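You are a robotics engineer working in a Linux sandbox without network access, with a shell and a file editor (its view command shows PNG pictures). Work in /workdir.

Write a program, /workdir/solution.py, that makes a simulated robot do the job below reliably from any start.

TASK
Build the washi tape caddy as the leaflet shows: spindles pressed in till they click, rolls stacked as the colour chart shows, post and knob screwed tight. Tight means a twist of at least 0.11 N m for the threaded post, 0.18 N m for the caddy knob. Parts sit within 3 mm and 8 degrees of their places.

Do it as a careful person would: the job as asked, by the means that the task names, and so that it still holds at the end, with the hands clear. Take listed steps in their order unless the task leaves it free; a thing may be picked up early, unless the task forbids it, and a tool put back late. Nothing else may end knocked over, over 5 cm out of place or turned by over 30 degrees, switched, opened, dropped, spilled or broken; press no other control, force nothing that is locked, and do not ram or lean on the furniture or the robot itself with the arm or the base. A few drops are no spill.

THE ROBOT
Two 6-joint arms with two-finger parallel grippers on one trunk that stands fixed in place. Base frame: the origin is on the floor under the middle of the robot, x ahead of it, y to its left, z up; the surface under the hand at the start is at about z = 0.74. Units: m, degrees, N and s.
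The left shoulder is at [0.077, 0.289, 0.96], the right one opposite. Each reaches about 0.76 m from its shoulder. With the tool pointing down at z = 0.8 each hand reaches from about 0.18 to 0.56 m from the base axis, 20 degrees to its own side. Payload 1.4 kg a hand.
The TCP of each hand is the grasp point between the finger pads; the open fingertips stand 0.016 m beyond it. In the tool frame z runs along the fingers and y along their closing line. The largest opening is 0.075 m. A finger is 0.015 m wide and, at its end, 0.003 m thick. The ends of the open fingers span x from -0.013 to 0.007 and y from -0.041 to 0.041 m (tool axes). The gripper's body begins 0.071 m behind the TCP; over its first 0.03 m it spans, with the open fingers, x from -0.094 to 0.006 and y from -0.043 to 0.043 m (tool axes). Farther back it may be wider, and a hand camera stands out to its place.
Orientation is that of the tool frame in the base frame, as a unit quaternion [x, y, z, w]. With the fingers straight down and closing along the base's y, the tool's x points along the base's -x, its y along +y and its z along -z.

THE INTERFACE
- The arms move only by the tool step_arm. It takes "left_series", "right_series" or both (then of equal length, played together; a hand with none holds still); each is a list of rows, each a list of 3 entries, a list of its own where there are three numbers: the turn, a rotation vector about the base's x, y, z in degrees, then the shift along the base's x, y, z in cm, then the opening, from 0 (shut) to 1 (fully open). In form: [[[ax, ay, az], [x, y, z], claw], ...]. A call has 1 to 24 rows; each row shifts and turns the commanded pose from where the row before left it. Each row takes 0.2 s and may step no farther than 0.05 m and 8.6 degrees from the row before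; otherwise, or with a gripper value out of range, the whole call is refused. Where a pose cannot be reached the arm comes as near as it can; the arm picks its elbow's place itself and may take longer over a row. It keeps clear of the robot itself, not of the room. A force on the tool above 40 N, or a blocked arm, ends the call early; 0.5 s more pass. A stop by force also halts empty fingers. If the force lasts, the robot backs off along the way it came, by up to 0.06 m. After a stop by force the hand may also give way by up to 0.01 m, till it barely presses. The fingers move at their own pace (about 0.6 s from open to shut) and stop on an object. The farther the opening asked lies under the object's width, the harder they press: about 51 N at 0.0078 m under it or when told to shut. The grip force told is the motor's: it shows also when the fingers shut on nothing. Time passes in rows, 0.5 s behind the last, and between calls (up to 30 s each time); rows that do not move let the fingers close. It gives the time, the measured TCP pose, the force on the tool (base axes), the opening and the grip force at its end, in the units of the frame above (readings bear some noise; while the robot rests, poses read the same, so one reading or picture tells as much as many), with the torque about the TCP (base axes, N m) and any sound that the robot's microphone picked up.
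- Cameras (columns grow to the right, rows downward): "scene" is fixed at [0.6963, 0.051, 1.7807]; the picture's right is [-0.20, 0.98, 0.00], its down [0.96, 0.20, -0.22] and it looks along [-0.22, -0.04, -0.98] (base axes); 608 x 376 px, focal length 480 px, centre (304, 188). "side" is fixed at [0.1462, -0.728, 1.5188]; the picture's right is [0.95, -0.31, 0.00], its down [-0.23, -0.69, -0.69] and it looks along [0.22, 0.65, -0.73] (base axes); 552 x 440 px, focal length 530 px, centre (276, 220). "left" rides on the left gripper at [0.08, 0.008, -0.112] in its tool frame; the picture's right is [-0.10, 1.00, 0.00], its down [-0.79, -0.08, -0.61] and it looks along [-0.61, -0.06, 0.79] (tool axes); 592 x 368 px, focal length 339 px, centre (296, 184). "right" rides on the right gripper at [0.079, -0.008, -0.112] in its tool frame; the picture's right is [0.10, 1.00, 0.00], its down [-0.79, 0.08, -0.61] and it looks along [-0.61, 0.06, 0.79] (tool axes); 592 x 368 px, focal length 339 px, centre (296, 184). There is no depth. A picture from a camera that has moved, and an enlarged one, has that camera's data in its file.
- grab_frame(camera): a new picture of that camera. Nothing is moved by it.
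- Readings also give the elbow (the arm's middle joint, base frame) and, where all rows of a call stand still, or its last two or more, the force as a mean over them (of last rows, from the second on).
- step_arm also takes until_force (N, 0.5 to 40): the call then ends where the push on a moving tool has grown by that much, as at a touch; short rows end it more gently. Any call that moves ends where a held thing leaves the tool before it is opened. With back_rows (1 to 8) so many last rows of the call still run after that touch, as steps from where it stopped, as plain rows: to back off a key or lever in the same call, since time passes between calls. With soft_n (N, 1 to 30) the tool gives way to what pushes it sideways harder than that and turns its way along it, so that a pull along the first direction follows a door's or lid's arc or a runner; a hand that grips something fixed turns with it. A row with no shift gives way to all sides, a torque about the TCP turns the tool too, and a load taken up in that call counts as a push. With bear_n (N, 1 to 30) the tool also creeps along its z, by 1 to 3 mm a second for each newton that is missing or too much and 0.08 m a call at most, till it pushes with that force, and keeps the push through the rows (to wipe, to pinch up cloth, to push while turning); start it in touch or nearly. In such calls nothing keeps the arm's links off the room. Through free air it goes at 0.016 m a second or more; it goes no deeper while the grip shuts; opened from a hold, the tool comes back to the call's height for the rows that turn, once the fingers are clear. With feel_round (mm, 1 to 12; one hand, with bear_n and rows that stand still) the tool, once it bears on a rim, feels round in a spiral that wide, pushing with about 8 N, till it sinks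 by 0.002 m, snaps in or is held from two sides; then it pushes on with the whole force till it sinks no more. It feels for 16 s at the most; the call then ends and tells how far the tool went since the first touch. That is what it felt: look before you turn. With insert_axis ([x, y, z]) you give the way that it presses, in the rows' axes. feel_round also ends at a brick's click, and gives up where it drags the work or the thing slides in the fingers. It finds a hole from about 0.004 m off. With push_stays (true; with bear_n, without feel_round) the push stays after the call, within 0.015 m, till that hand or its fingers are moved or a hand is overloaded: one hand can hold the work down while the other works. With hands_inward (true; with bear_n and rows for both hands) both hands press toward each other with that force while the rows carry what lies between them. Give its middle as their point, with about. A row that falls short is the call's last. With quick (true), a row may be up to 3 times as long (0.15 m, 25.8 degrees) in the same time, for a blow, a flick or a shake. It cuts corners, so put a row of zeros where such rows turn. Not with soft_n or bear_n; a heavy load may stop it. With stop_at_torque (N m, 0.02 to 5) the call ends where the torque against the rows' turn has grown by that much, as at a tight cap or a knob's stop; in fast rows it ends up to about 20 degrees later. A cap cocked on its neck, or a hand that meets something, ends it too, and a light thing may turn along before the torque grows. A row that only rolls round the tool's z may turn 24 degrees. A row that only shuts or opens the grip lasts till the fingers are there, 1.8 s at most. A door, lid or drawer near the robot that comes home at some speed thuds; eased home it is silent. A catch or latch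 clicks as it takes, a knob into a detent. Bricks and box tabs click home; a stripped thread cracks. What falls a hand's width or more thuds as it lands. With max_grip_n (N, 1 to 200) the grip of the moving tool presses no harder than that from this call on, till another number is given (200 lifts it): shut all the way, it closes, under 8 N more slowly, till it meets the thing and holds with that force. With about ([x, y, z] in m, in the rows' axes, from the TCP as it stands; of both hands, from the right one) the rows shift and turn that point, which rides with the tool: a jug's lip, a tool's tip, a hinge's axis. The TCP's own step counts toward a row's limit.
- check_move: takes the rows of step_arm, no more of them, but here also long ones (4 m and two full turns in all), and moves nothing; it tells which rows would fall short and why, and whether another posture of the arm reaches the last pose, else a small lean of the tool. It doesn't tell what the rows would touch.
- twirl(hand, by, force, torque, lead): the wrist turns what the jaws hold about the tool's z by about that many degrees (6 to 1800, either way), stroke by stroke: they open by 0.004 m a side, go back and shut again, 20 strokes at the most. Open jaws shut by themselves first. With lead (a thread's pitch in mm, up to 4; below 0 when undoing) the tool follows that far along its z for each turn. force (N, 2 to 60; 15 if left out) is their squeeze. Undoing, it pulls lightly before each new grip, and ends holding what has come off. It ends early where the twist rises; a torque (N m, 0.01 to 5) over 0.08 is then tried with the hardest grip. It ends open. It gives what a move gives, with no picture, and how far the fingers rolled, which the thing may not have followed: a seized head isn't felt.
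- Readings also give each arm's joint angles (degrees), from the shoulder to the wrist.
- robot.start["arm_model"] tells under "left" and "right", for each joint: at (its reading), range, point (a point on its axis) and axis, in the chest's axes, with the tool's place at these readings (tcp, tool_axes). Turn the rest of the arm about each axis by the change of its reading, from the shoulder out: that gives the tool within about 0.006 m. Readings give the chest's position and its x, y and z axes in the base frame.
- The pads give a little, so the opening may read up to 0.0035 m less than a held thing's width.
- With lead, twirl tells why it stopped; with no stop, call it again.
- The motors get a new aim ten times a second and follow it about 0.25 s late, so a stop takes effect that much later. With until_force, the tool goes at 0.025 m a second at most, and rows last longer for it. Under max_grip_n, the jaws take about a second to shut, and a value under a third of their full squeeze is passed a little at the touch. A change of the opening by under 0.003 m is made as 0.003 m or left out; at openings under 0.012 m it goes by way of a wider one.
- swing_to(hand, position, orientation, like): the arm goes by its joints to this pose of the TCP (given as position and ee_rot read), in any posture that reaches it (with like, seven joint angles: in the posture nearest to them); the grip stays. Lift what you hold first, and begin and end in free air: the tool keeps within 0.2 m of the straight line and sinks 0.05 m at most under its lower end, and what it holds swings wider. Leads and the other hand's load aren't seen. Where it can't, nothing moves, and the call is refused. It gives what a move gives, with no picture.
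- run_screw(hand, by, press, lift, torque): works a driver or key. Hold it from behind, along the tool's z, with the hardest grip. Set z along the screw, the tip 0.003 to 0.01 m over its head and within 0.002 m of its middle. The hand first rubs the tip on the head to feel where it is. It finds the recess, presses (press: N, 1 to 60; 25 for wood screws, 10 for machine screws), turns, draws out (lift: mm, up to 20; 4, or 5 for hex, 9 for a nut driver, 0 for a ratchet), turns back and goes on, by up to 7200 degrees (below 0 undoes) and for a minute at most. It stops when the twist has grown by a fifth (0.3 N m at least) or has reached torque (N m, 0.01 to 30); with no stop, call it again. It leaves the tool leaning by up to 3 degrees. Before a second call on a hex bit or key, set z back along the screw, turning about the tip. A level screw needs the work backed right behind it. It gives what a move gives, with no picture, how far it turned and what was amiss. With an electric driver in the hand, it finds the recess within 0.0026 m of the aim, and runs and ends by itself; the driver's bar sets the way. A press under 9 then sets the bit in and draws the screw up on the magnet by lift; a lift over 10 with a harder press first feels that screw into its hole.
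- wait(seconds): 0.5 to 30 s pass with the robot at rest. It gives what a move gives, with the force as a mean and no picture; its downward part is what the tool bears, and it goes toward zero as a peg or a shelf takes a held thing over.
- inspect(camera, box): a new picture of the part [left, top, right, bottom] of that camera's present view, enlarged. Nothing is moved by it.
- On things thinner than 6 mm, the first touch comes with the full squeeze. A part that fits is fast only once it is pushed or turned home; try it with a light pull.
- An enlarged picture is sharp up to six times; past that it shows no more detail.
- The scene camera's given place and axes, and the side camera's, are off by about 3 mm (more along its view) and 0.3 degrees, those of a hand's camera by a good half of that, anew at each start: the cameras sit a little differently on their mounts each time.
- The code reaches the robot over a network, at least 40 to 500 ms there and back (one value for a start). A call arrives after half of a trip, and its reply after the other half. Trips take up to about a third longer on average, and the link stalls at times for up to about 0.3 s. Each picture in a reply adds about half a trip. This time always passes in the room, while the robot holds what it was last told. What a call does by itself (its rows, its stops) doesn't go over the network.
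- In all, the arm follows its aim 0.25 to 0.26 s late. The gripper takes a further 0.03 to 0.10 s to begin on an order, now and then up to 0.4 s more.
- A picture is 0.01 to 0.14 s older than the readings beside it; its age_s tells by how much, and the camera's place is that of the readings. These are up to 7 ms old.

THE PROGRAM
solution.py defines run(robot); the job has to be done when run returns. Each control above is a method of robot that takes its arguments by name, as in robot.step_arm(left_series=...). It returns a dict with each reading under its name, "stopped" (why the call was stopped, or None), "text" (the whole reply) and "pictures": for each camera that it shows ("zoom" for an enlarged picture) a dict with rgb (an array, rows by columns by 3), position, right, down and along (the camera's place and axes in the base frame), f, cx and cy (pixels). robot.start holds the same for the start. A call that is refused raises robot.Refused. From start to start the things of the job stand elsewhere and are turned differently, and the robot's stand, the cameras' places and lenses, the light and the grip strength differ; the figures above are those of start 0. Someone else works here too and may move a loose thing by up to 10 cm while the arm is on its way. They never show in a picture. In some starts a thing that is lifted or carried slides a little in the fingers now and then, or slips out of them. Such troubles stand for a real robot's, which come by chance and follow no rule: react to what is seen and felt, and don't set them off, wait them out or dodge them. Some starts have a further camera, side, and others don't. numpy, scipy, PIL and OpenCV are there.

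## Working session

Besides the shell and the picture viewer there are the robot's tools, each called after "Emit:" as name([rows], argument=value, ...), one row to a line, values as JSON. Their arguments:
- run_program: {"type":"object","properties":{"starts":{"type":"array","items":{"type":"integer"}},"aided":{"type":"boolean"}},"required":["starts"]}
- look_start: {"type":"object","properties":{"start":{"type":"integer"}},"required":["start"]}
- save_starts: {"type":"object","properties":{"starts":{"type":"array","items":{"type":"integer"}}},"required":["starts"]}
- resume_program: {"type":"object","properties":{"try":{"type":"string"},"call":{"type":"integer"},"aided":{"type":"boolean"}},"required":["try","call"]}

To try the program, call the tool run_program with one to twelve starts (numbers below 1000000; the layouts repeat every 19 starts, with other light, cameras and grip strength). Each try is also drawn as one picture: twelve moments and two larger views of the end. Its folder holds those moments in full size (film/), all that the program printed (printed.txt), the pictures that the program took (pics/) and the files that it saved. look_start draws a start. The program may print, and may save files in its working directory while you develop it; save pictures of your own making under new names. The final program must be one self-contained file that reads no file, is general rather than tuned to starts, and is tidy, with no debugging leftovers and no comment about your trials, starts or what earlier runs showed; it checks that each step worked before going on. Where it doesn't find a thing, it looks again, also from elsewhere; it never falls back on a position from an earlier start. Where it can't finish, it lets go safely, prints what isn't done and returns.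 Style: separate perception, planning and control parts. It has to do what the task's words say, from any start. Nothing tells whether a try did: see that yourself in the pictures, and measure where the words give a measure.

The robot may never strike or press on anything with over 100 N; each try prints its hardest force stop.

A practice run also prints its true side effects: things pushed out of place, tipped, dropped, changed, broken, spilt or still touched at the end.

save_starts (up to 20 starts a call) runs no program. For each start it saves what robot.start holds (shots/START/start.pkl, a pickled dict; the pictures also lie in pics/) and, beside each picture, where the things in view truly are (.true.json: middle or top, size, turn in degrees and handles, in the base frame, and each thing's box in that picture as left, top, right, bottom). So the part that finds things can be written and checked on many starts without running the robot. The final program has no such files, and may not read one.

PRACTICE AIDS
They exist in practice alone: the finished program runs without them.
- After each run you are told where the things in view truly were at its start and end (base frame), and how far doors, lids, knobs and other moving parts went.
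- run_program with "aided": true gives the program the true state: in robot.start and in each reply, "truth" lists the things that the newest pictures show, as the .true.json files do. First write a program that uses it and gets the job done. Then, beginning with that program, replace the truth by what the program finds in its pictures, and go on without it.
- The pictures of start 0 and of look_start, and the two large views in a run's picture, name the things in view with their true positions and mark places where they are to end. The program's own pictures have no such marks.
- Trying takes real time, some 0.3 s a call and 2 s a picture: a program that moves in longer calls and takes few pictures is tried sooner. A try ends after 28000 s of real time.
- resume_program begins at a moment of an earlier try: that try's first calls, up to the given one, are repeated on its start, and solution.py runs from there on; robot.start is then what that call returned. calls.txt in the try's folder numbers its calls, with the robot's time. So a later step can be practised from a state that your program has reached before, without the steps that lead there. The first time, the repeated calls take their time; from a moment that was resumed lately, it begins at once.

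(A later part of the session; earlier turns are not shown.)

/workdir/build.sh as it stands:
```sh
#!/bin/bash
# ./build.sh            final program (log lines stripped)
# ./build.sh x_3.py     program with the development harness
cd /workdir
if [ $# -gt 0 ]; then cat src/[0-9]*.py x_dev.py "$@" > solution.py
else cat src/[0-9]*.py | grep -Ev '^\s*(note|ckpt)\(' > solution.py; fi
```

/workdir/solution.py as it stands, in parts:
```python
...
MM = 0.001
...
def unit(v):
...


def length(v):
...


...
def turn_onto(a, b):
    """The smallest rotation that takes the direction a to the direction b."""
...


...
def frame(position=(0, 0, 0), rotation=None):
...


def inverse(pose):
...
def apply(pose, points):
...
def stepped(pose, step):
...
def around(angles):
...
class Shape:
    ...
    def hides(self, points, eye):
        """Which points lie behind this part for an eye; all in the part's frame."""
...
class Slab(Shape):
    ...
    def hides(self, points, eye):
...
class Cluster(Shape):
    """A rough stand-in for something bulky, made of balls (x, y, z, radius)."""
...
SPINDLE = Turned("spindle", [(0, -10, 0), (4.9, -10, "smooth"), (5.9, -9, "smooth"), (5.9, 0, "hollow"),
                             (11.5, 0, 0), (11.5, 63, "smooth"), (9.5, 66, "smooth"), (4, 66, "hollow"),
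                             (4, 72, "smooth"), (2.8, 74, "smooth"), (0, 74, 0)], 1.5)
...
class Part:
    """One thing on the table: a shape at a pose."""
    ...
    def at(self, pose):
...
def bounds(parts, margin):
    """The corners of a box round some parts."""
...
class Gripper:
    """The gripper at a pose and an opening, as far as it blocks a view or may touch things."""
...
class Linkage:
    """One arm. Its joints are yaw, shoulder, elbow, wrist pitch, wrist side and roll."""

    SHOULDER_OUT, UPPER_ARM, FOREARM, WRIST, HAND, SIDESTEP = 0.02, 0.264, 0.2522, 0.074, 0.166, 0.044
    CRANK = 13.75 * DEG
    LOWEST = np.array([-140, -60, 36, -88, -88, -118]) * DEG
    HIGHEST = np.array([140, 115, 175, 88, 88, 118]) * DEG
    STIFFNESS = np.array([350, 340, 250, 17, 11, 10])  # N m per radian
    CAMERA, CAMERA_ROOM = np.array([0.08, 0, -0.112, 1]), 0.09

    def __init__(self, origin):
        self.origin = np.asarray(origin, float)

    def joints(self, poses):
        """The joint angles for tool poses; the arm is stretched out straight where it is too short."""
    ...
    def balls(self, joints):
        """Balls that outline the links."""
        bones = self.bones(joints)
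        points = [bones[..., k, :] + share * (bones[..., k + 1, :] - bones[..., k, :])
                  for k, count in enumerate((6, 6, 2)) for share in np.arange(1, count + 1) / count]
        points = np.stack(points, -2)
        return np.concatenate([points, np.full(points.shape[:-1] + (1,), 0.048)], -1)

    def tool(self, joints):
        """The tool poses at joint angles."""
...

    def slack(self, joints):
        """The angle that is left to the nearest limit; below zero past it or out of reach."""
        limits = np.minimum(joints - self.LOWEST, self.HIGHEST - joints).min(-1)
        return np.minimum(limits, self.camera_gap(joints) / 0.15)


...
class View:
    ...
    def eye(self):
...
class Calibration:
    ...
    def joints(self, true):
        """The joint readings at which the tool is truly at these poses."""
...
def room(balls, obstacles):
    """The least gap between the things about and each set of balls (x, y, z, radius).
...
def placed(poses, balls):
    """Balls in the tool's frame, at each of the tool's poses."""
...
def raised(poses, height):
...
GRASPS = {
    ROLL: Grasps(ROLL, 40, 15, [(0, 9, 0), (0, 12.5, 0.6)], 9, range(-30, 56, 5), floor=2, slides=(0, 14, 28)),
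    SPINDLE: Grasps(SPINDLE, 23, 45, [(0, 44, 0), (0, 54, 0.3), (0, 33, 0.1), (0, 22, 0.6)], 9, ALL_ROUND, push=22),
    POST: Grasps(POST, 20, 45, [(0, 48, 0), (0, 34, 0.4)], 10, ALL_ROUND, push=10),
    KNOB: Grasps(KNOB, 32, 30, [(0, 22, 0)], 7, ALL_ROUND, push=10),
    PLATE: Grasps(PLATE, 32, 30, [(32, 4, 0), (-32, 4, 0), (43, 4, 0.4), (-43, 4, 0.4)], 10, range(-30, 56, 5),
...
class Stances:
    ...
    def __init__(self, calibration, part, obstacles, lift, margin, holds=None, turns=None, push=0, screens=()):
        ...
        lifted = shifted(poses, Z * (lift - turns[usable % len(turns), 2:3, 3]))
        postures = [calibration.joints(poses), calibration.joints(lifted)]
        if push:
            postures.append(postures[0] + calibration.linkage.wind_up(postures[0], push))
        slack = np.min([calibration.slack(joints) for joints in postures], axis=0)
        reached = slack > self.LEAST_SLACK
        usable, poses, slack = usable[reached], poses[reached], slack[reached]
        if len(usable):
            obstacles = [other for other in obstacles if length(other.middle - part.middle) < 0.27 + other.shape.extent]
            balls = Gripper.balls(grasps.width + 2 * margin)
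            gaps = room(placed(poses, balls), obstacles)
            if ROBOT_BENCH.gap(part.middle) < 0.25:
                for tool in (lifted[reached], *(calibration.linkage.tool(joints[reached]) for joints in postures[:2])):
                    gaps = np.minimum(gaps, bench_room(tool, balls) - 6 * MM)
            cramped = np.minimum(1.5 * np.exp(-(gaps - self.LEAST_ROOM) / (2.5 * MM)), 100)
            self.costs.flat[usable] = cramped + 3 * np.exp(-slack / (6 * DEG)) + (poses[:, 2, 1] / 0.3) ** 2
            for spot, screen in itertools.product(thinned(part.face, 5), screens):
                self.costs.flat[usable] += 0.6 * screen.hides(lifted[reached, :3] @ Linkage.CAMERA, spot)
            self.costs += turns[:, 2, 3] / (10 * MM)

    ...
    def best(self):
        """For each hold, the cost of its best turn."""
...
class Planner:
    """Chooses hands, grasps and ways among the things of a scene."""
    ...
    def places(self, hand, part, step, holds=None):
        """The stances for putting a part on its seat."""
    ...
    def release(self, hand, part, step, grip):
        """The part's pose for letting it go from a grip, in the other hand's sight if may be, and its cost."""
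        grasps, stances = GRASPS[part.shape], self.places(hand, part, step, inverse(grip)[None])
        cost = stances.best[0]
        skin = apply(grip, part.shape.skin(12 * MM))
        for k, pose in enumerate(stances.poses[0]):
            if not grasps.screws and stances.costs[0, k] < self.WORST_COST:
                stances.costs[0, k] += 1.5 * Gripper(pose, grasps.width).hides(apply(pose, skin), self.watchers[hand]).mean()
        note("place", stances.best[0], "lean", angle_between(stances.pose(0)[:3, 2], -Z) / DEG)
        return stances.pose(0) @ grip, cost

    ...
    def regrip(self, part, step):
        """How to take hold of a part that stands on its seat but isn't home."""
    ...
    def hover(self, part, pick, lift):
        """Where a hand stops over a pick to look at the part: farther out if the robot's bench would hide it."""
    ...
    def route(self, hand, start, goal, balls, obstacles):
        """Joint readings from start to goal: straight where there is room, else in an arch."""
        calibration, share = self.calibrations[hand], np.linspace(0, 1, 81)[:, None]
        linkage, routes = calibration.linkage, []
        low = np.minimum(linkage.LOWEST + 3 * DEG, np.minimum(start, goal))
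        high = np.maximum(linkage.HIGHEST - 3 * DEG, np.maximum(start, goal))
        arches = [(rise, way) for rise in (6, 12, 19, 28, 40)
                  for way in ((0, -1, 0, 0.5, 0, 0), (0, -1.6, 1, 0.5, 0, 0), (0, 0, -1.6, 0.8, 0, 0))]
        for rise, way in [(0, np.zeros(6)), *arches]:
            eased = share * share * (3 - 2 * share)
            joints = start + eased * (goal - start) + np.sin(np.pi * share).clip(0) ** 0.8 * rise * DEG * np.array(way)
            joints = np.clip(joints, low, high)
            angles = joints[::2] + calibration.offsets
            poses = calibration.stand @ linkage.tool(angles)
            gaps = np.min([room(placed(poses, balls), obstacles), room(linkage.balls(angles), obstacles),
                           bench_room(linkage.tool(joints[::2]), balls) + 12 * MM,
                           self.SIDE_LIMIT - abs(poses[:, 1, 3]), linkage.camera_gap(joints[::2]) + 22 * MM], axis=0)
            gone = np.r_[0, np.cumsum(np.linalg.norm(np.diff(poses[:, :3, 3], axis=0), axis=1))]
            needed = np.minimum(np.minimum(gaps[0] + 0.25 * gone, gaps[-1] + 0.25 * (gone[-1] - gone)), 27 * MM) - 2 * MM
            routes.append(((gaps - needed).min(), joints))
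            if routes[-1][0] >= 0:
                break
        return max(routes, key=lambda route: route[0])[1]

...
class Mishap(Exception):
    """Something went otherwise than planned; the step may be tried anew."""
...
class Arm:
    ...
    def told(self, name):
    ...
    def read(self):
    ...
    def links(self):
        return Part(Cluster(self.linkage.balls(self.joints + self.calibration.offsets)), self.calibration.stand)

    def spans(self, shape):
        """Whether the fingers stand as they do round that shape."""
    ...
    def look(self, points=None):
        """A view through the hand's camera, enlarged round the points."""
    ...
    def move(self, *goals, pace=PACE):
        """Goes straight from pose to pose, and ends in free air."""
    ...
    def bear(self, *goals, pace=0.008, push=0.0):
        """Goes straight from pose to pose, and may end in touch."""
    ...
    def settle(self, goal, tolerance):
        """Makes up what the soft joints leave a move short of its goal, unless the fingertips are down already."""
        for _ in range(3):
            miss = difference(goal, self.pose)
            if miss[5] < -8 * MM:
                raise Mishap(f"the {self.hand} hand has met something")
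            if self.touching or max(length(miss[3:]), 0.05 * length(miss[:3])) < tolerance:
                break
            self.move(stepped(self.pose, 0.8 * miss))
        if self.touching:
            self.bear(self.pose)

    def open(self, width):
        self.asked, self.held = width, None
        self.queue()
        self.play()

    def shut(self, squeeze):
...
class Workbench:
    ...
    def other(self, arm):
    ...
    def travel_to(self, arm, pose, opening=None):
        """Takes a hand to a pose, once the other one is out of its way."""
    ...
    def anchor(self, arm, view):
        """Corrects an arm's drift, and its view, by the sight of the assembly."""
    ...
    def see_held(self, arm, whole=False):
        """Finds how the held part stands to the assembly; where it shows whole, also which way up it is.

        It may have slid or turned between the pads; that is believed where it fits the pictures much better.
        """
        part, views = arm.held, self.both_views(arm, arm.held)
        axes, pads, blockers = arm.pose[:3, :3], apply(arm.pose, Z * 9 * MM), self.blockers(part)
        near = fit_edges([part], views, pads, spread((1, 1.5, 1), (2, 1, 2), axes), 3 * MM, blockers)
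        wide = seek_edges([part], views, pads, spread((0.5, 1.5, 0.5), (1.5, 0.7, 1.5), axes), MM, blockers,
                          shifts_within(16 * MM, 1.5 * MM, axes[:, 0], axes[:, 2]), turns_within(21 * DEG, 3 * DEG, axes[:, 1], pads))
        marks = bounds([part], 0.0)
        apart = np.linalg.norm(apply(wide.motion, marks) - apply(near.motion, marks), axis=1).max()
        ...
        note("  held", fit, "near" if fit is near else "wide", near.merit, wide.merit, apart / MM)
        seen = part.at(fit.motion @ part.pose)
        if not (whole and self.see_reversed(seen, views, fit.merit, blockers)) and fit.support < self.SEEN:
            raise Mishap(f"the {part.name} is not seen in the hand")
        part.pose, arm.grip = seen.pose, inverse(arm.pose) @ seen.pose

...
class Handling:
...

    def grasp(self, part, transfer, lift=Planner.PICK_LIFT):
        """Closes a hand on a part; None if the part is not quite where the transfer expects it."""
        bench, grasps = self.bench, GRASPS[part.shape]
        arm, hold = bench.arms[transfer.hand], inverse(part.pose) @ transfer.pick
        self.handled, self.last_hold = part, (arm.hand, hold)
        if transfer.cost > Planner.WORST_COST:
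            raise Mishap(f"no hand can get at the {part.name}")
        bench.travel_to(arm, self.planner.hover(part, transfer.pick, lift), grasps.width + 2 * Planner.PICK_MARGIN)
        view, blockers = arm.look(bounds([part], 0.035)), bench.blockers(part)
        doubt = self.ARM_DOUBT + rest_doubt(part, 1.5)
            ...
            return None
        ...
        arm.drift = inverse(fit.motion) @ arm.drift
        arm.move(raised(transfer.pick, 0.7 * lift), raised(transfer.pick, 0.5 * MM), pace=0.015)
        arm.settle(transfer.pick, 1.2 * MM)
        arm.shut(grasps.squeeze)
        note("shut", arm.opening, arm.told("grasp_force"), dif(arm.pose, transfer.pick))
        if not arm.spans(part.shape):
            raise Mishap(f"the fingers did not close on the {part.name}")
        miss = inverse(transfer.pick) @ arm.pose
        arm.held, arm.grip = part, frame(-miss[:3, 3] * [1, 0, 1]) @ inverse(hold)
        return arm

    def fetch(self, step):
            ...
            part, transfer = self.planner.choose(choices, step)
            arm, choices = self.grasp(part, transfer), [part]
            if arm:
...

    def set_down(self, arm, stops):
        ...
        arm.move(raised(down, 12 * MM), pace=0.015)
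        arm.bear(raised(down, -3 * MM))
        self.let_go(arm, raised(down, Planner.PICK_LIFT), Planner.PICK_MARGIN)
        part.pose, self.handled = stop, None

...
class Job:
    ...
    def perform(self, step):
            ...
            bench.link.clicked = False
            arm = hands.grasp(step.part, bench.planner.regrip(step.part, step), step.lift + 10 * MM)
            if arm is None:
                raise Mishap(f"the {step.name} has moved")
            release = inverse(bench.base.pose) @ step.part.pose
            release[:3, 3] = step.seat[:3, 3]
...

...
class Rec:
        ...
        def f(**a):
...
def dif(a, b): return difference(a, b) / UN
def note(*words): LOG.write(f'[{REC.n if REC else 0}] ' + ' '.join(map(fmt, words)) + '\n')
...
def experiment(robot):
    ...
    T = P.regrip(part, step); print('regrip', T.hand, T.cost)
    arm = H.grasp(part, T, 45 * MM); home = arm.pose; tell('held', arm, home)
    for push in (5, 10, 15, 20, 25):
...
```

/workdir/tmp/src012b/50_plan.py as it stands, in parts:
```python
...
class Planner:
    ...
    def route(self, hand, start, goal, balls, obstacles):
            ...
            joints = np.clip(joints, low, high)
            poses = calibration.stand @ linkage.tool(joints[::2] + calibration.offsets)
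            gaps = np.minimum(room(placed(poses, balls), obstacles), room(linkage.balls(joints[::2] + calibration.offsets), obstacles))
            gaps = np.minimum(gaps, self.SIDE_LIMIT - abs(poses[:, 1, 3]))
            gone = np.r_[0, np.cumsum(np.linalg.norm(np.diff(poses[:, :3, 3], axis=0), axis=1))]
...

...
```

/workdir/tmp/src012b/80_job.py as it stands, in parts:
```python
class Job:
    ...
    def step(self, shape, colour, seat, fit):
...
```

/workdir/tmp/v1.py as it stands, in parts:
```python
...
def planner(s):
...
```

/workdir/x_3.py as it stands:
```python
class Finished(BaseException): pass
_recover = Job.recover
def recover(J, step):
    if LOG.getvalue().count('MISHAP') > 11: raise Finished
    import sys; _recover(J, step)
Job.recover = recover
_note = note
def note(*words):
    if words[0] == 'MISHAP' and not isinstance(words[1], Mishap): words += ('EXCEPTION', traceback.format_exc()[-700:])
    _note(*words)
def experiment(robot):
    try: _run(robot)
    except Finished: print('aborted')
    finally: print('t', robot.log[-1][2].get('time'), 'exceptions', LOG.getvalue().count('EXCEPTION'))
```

```bash
cd /workdir && ls runs | tail -3 && cat runs/019_start40/notes.txt | cut -c1-220; python tmp/pics.py 019_start40 2
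```

```text
018_start53
018_start56
019_start40
[352] pick spindle right 2.574 sup=0.62/65 d=[ 0.55 -0.02 -0.   20.79 -0.9   0.55] sd=[0.2  0.49 0.5  0.78 0.13 0.09]
```

View /workdir/tmp/o.png

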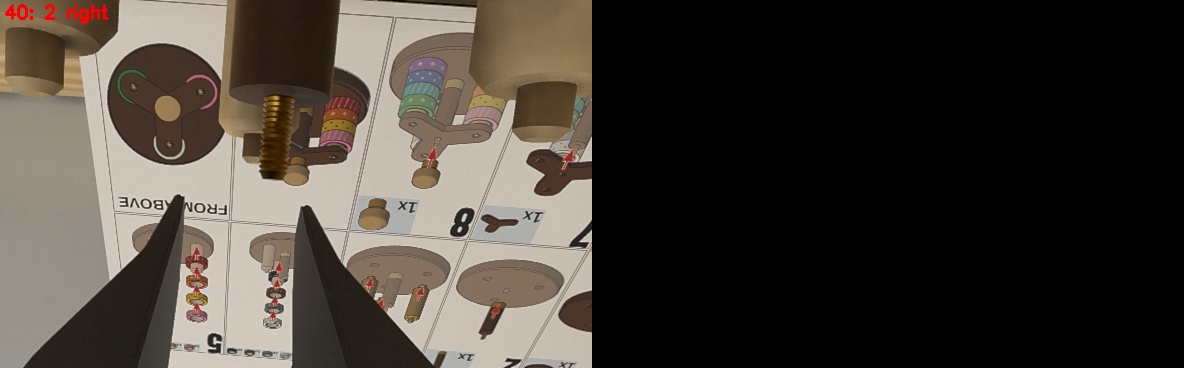

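```bash
cd /workdir && cat tmp/edit2.py | head -12; cat > tmp/e9.py <<'E'
import os
def sub(name, old, new, count=1):
    path = [os.path.join('/workdir/src', f) for f in os.listdir('/workdir/src') if f.startswith(name)][0]
    text = open(path).read()
    assert text.count(old) == count, (name, text.count(old), old)
    open(path, 'w').write(text.replace(old, new))
E
cat > tmp/e9a.py <<'E'
from e9 import sub
# --- links
sub('25', '''    SHOULDER_OUT, UPPER_ARM, FOREARM, WRIST, HAND, SIDESTEP = 0.02, 0.264, 0.2522, 0.074, 0.166, 0.044
''', '''    SHOULDER_OUT, UPPER_ARM, FOREARM, WRIST, HAND, SIDESTEP = 0.02, 0.264, 0.2522, 0.074, 0.166, 0.044
    MOTOR_OUT, THICKNESS = 0.065, 0.048
''')
sub('25', '''        """Balls that outline the links."""
        bones = self.bones(joints)
''', '''        """Balls that outline the links, from the shoulder to the motor that stands out from the wrist."""
        bones, pitch = self.bones(joints), joints[..., 1:4].sum(-1, keepdims=True)
''')
sub('25', '''        points = np.stack(points, -2)
        return np.concatenate([points, np.full(points.shape[:-1] + (1,), 0.048)], -1)
''', '''        motor = points[-1] + self.MOTOR_OUT * (np.sin(pitch) * Z - np.cos(pitch) * around(joints[..., 0]))
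        points = np.stack([*points, motor], -2)
        return np.concatenate([points, np.full(points.shape[:-1] + (1,), self.THICKNESS)], -1)
''')
sub('45', '''    def slack(self, joints):
''', '''    def links(self, joints):
        """Balls that outline the links where they truly are at these readings."""
        balls = self.linkage.balls(joints + self.offsets)
        balls[..., :3] = apply(self.stand, balls[..., :3])
        return balls

    def slack(self, joints):
''')
sub('60', 'return Part(Cluster(self.linkage.balls(self.joints + self.calibration.offsets)), self.calibration.stand)',
    'return Part(Cluster(self.calibration.links(self.joints)), np.eye(4))')
sub('50', '''            obstacles = [other for other in obstacles if length(other.middle - part.middle) < 0.27 + other.shape.extent]
            balls = Gripper.balls(grasps.width + 2 * margin)
            gaps = room(placed(poses, balls), obstacles)
''', '''            obstacles = [other for other in obstacles if length(other.middle - part.middle) < 0.33 + other.shape.extent]
            balls, wrist = Gripper.balls(grasps.width + 2 * margin), calibration.links(postures[0][reached])[:, -5:]
            gaps = np.minimum(room(placed(poses, balls), obstacles), room(wrist, obstacles) - 6 * MM)
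''')
sub('50', 'cramped = np.minimum(1.5 * np.exp(-(gaps - self.LEAST_ROOM) / (2.5 * MM)), 100)', 'cramped = np.minimum(1.5 * np.exp(-(gaps - self.LEAST_ROOM) / (2.5 * MM)), 1000)')
sub('50', '''            angles = joints[::2] + calibration.offsets
            poses = calibration.stand @ linkage.tool(angles)
            gaps = np.min([room(placed(poses, balls), obstacles), room(linkage.balls(angles), obstacles),
''', '''            poses = calibration.stand @ linkage.tool(joints[::2] + calibration.offsets)
            gaps = np.min([room(placed(poses, balls), obstacles), room(calibration.links(joints[::2]), obstacles),
''')
sub('50', '''            routes.append(((gaps - needed).min(), joints))
''', '''            routes.append(((gaps - needed).min(), joints))
            note("  route", len(routes), routes[-1][0] / MM, gaps.min() / MM) if len(routes) == 16 and max(r[0] for r in routes) < 0 and not note("  TIGHT", max(r[0] for r in routes) / MM, gaps[0] / MM, gaps[-1] / MM) else None
''')
# --- the two cameras should look across each other
sub('50', '''        """The part's pose for letting it go from a grip, in the other hand's sight if may be, and its cost."""
        grasps, stances = GRASPS[part.shape], self.places(hand, part, step, inverse(grip)[None])
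        cost = stances.best[0]
        skin = apply(grip, part.shape.skin(12 * MM))
        for k, pose in enumerate(stances.poses[0]):
            if not grasps.screws and stances.costs[0, k] < self.WORST_COST:
                stances.costs[0, k] += 1.5 * Gripper(pose, grasps.width).hides(apply(pose, skin), self.watchers[hand]).mean()
''', '''        """The part's pose for letting it go from a grip, and its cost.

        If may be, the other hand's camera has it in sight, and looks across the way that the hand's own does.
        """
        grasps, stances = GRASPS[part.shape], self.places(hand, part, step, inverse(grip)[None])
        cost, watcher = stances.best[0], self.watchers[hand]
        skin = apply(grip, part.shape.skin(12 * MM))
        for k, pose in enumerate(stances.poses[0]):
            if not grasps.screws and stances.costs[0, k] < self.WORST_COST:
                own, side = unit((np.array([pose[:3] @ Linkage.CAMERA, watcher]) - pose[:3, 3])[:, :2])
                hidden = Gripper(pose, grasps.width).hides(apply(pose, skin), watcher).mean()
                stances.costs[0, k] += 1.5 * hidden + 0.8 * (own @ side) ** 2 * (part.shape is SPINDLE)
''')
sub('50', '[(0, 44, 0), (0, 54, 0.3), (0, 33, 0.1), (0, 22, 0.6)]', '[(0, 44, 0.1), (0, 54, 0.6), (0, 33, 0), (0, 22, 0.5)]')
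# --- touch
sub('60', '''            self.move(stepped(self.pose, 0.8 * miss))
        if self.touching:
            self.bear(self.pose)
''', '''            self.move(stepped(self.pose, 0.8 * miss))
        self.ease()

    def ease(self):
        """Rises till the hand no longer presses on what is under it."""
        for _ in range(3):
            if self.touching:
                self.bear(raised(self.pose, 0.8 * MM))
''')
sub('70', '''        arm.bear(raised(down, -3 * MM))
''', '''        arm.bear(raised(down, -2 * MM))
        arm.ease()
''')
# --- spin of round parts
sub('70', '''        seen = part.at(fit.motion @ part.pose)
        if not (whole and''', '''        seen = part.at(fit.motion @ part.pose)
        if isinstance(part.shape, Turned):
            seen.pose[:3, :3] = turn_onto(part.axis, seen.axis) @ part.pose[:3, :3]
        if not (whole and''')
# --- grasp in two halves
sub('70', '''        bench, grasps = self.bench, GRASPS[part.shape]
        arm, hold = bench.arms[transfer.hand], inverse(part.pose) @ transfer.pick
        self.handled, self.last_hold = part, (arm.hand, hold)
        if transfer.cost > Planner.WORST_COST:
            raise Mishap(f"no hand can get at the {part.name}")
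        bench.travel_to(arm, self.planner.hover(part, transfer.pick, lift), grasps.width + 2 * Planner.PICK_MARGIN)
        view, blockers''', '''        bench, arm = self.bench, self.approach(step, part, transfer, Planner.PICK_LIFT)
        view, blockers''')
sub('70', '''    def grasp(self, part, transfer, lift=Planner.PICK_LIFT):
        """Closes a hand on a part; None if the part is not quite where the transfer expects it."""
''', '''    def approach(self, step, part, transfer, lift):
        """Brings open fingers over a part. The more often the step has failed, the less room they ask for."""
        arm = self.bench.arms[transfer.hand]
        self.handled, self.last_hold = part, (arm.hand, inverse(part.pose) @ transfer.pick)
        if transfer.cost > Planner.WORST_COST * max(len(step.failures), 1):
            raise Mishap(f"no hand can get at the {part.name}")
        opening = GRASPS[part.shape].width + 2 * Planner.PICK_MARGIN
        self.bench.travel_to(arm, self.planner.hover(part, transfer.pick, lift), opening)
        return arm

    def close_on(self, arm, part, pick, lift):
        """Lowers the open fingers round a part and shuts them."""
        arm.move(raised(pick, 0.7 * lift), raised(pick, 0.5 * MM), pace=0.015)
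        arm.settle(pick, 1.2 * MM)
        arm.shut(GRASPS[part.shape].squeeze)
        note("shut", arm.opening, arm.told("grasp_force"), dif(arm.pose, pick))
        if not arm.spans(part.shape):
            raise Mishap(f"the fingers did not close on the {part.name}")
        miss = inverse(pick) @ arm.pose
        arm.held, arm.grip = part, frame(-miss[:3, 3] * [1, 0, 1]) @ inverse(pick) @ part.pose
        return arm

    def regrasp(self, step):
        """Takes hold of a step's part where it stands on its seat."""
        transfer, lift = self.planner.regrip(step.part, step), step.lift + 10 * MM
        arm = self.approach(step, step.part, transfer, lift)
        if not self.bench.anchor(arm, arm.look(bounds(self.bench.assembly, 15 * MM))):
            raise Mishap("the base is not where it was")
        return self.close_on(arm, step.part, transfer.pick, lift)

    def grasp(self, step, part, transfer):
        """Closes a hand on a loose part; None if the part is not quite where the transfer expects it."""
''')
sub('70', '''        arm.move(raised(transfer.pick, 0.7 * lift), raised(transfer.pick, 0.5 * MM), pace=0.015)
        arm.settle(transfer.pick, 1.2 * MM)
        arm.shut(grasps.squeeze)
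        note("shut", arm.opening, arm.told("grasp_force"), dif(arm.pose, transfer.pick))
        if not arm.spans(part.shape):
            raise Mishap(f"the fingers did not close on the {part.name}")
        miss = inverse(transfer.pick) @ arm.pose
        arm.held, arm.grip = part, frame(-miss[:3, 3] * [1, 0, 1]) @ inverse(hold)
        return arm
''', '''        return self.close_on(arm, part, transfer.pick, Planner.PICK_LIFT)
''')
sub('70', 'arm, choices = self.grasp(part, transfer), [part]', 'arm, choices = self.grasp(step, part, transfer), [part]')
sub('80', '''            arm = hands.grasp(step.part, bench.planner.regrip(step.part, step), step.lift + 10 * MM)
            if arm is None:
                raise Mishap(f"the {step.name} has moved")
''', '''            arm = hands.regrasp(step)
''')
E
cd tmp && python e9a.py && cd .. && sed -i 's/T = P.regrip(part, step); print(.regrip., T.hand, T.cost)/step.part = part/; s/arm = H.grasp(part, T, 45 \* MM)/arm = H.regrasp(step)/' x_6.py && ./build.sh x_6.py && python -c "import ast;ast.parse(open('solution.py').read())" && head -12 x_6.py
```

```text
import re
def sub(f,a,b,n=1):
    p='/workdir/src/'+f; s=open(p).read(); assert s.count(a)==n,(f,a,s.count(a)); open(p,'w').write(s.replace(a,b))
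def experiment(robot):
    J = load('/workdir/runs/018_start40/ck_5.pkl'); B = J.bench; H = J.hands; P = B.planner
    step = leaflet_steps({k: [] for k in SOCKETS})[1]
    part = B.assembly[2]
    def tell(tag, arm, home):
        print(tag, dif(arm.pose, home), arm.told('wrist_force'), round(arm.opening, 4), B.link.reply.get('heard'))
    step.part = part
    arm = H.regrasp(step); home = arm.pose; tell('held', arm, home)
    for push in (5, 10, 15, 20, 25):
        arm.bear(home, push=push, pace=0.012); tell(f'push {push}', arm, home)
    arm.bear(home, pace=0.012); tell('eased', arm, home)
    for axis, name in ((X, 'x'), (Y, 'y')):
```

Emit:
resume_program(try="018_start40", call=350)

```text
start 40: the program ran to its end; ended at 811 s after 45 calls; force stops 0; side effects: none; picture: runs/020_start40/film.png
truly, at the start (base frame, m): black washi roll middle [0.625, 0.343, 0.747], turned 148.0 degrees; brown washi roll middle [0.519, -0.207, 0.756], turned 114.0 degrees; grey washi roll middle [0.533, -0.289, 0.756], turned -27.0 degrees; white washi roll middle [0.572, -0.382, 0.756], turned 54.0 degrees; red washi roll middle [0.388, 0.286, 0.747], turned -56.0 degrees; orange washi roll middle [0.44, 0.173, 0.753], turned 159.0 degrees; yellow washi roll middle [0.477, 0.301, 0.753], turned 76.0 degrees; pink washi roll middle [0.441, -0.185, 0.754], turned -129.0 degrees; purple washi roll middle [0.396, -0.301, 0.747], turned 157.0 degrees; blue washi roll middle [0.407, -0.394, 0.747], turned -111.0 degrees; teal washi roll middle [0.394, -0.039, 0.747], turned -156.0 degrees; green washi roll middle [0.659, 0.058, 0.756], turned 98.0 degrees; three-armed plate middle [0.689, -0.32, 0.761], turned -90.0 degrees; threaded post middle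 [0.71, -0.205, 0.79], turned 90.0 degrees; spindle middle [0.481, 0.229, 0.76], turned 120.0 degrees; spindle middle [0.498, 0.15, 0.76], turned -38.0 degrees
truly, at the end (base frame, m): black washi roll middle [0.7, -0.087, 0.774], turned 123.0 degrees; brown washi roll middle [0.519, -0.207, 0.756], turned 115.0 degrees; grey washi roll middle [0.533, -0.289, 0.756], turned -27.0 degrees; white washi roll middle [0.572, -0.382, 0.756], turned 54.0 degrees; red washi roll middle [0.388, 0.286, 0.747], turned -56.0 degrees; orange washi roll middle [0.439, 0.173, 0.753], turned 160.0 degrees; yellow washi roll middle [0.477, 0.302, 0.753], turned 76.0 degrees; pink washi roll middle [0.44, -0.185, 0.753], turned -128.0 degrees; purple washi roll middle [0.396, -0.301, 0.747], turned 157.0 degrees; blue washi roll middle [0.407, -0.394, 0.747], turned -111.0 degrees; teal washi roll middle [0.394, -0.039, 0.747], turned -156.0 degrees; green washi roll middle [0.659, 0.058, 0.756], turned 98.0 degrees; three-armed plate middle [0.69, -0.32, 0.761], turned -90.0 degrees; threaded post middle [0.654, -0.086, 0.808], turned 118.0 degrees; spindle middle [0.629, -0.123, 0.799], turned 135.0 degrees; spindle middle [0.633, -0.046, 0.799], turned 94.0 degrees
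.27   2.09   0.06  -4.39  -1.52 -17.11] [-2.5, 0.2, 23.9] 0.0218 None
eased [-0.27 -0.26 -0.71  1.18 -0.94 -1.32] [-0.9, 0.3, 1.1] 0.0218 None
tilt x 3 [ 1.27  0.01  0.53  0.53 -2.74 -3.36] [9.3, 4.3, 3.8] 0.0218 None
   rest [ 1.19  0.12  0.47  0.34 -2.83 -3.78] [5.8, 3.8, 4.7] 0.0218 None
tilt x 6 [ 3.7   0.12  0.95  1.02 -6.09 -2.57] [4.2, 2.7, 6.0] 0.0218 None
   rest [ 3.7   0.12  0.95  1.02 -6.19 -2.57] [4.0, 3.5, 5.8] 0.0218 None
tilt x 0 [-0.09  0.56  0.47 -0.75  0.61 -4.65] [-5.8, -3.4, 6.0] 0.0218 None
   rest [-0.09  0.56  0.47 -0.75  0.61 -4.65] [-5.8, -3.1, 6.5] 0.0218 None
tilt x -3 [-1.92  0.58 -0.69 -0.2   2.99 -4.07] [-2.1, -1.8, 6.3] 0.0218 None
   rest [-1.92  0.58 -0.69 -0.19  2.99 -4.17] [-2.3, -2.4, 5.4] 0.0218 None
tilt x -6 [-4.34 -0.42 -1.08  0.77  6.27 -2.13] [-1.1, -2.5, 6.5] 0.0218 None
   rest [-4.34 -0.42 -1.08  0.77  6.27 -2.03] [-2.4, -3.5, 7.5] 0.0218 None
tilt x 0 [-0.4   0.01 -0.66  0.97 -0.13 -4.88] [-5.3, -3.0, 4.6] 0.0218 None
   rest [-0.4   0.01 -0.66  1.16 -0.44 -4.67] [0.2, 0.1, 3.6] 0.0218 None
tilt y 3 [ 0.    3.8  -0.17  1.18  0.42 -4.7 ] [6.5, 3.6, 5.6] 0.0218 None
   rest [ 0.07  3.53 -0.11  1.49  0.73 -4.35] [6.6, 2.5, 6.9] 0.0218 None
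tilt y 6 [ 0.6   4.91  0.16  1.21 -0.66 -3.44] [7.3, 2.2, 3.5] 0.0218 None
   rest [ 0.6   4.91  0.16  1.3  -0.56 -3.24] [6.0, 1.6, 3.3] 0.0218 None
tilt y 0 [ 0.75 -4.05 -0.45 10.86  3.93 15.06] [-7.7, -3.3, 9.9] 0.0218 None
   rest [-0.24  0.25 -0.44 -0.68  0.32 -4.92] [-12.0, -5.1, 3.6] 0.0218 None
tilt y -3 [-0.22 -2.75  0.52 -1.95  1.88 -5.39] [6.1, 2.6, 3.4] 0.0218 None
   rest [-0.22 -2.75  0.52 -1.95  1.98 -5.29] [6.0, 1.4, 2.2] 0.0218 None
tilt y -6 [-0.13 -5.85  1.1  -4.03  3.74 -5.14] [6.8, 2.9, 2.4] 0.0218 None
   rest [-0.12 -5.75  1.1  -4.22  3.94 -5.25] [7.3, 3.3, 3.3] 0.0218 None
tilt y 0 [-0.37  0.67 -0.14 -1.2   1.43 -4.26] [7.0, 5.0, 4.9] 0.0216 None
   rest [-0.37  0.67 -0.14 -1.28  1.33 -4.66] [0.9, 1.6, 6.0] 0.0216 None
push 10 [-0.21  0.96  0.1  -2.3   1.26 -6.69] [-0.3, 2.5, 10.5] 0.0216 None
push 20 [ -0.64   1.92   0.33  -5.93   0.45 -13.59] [-5.7, -0.3, 21.0] 0.0216 None
pull 2 [-0.15  0.44 -0.11 -0.76  0.72 -1.89] [-0.9, 0.1, -3.5] 0.0216 None
pull 4 [-0.11 -0.79 -0.85  2.3  -0.26  4.56] [3.6, 1.4, -2.8] 0.0216 None
pull 6 [ 0.18 -2.01 -0.89  5.11 -0.12  9.97] [5.1, 2.6, -4.0] 0.0216 None
pull 9 [ 0.85 -3.97 -1.49 10.5   0.84 20.18] [-9.4, -5.1, -3.4] 0.0216 None
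back [-0.36  0.67 -0.39 -1.33 -1.27 -2.75] [2.0, 1.7, -0.4] 0.0216 None
calls 395 cpu 2
```

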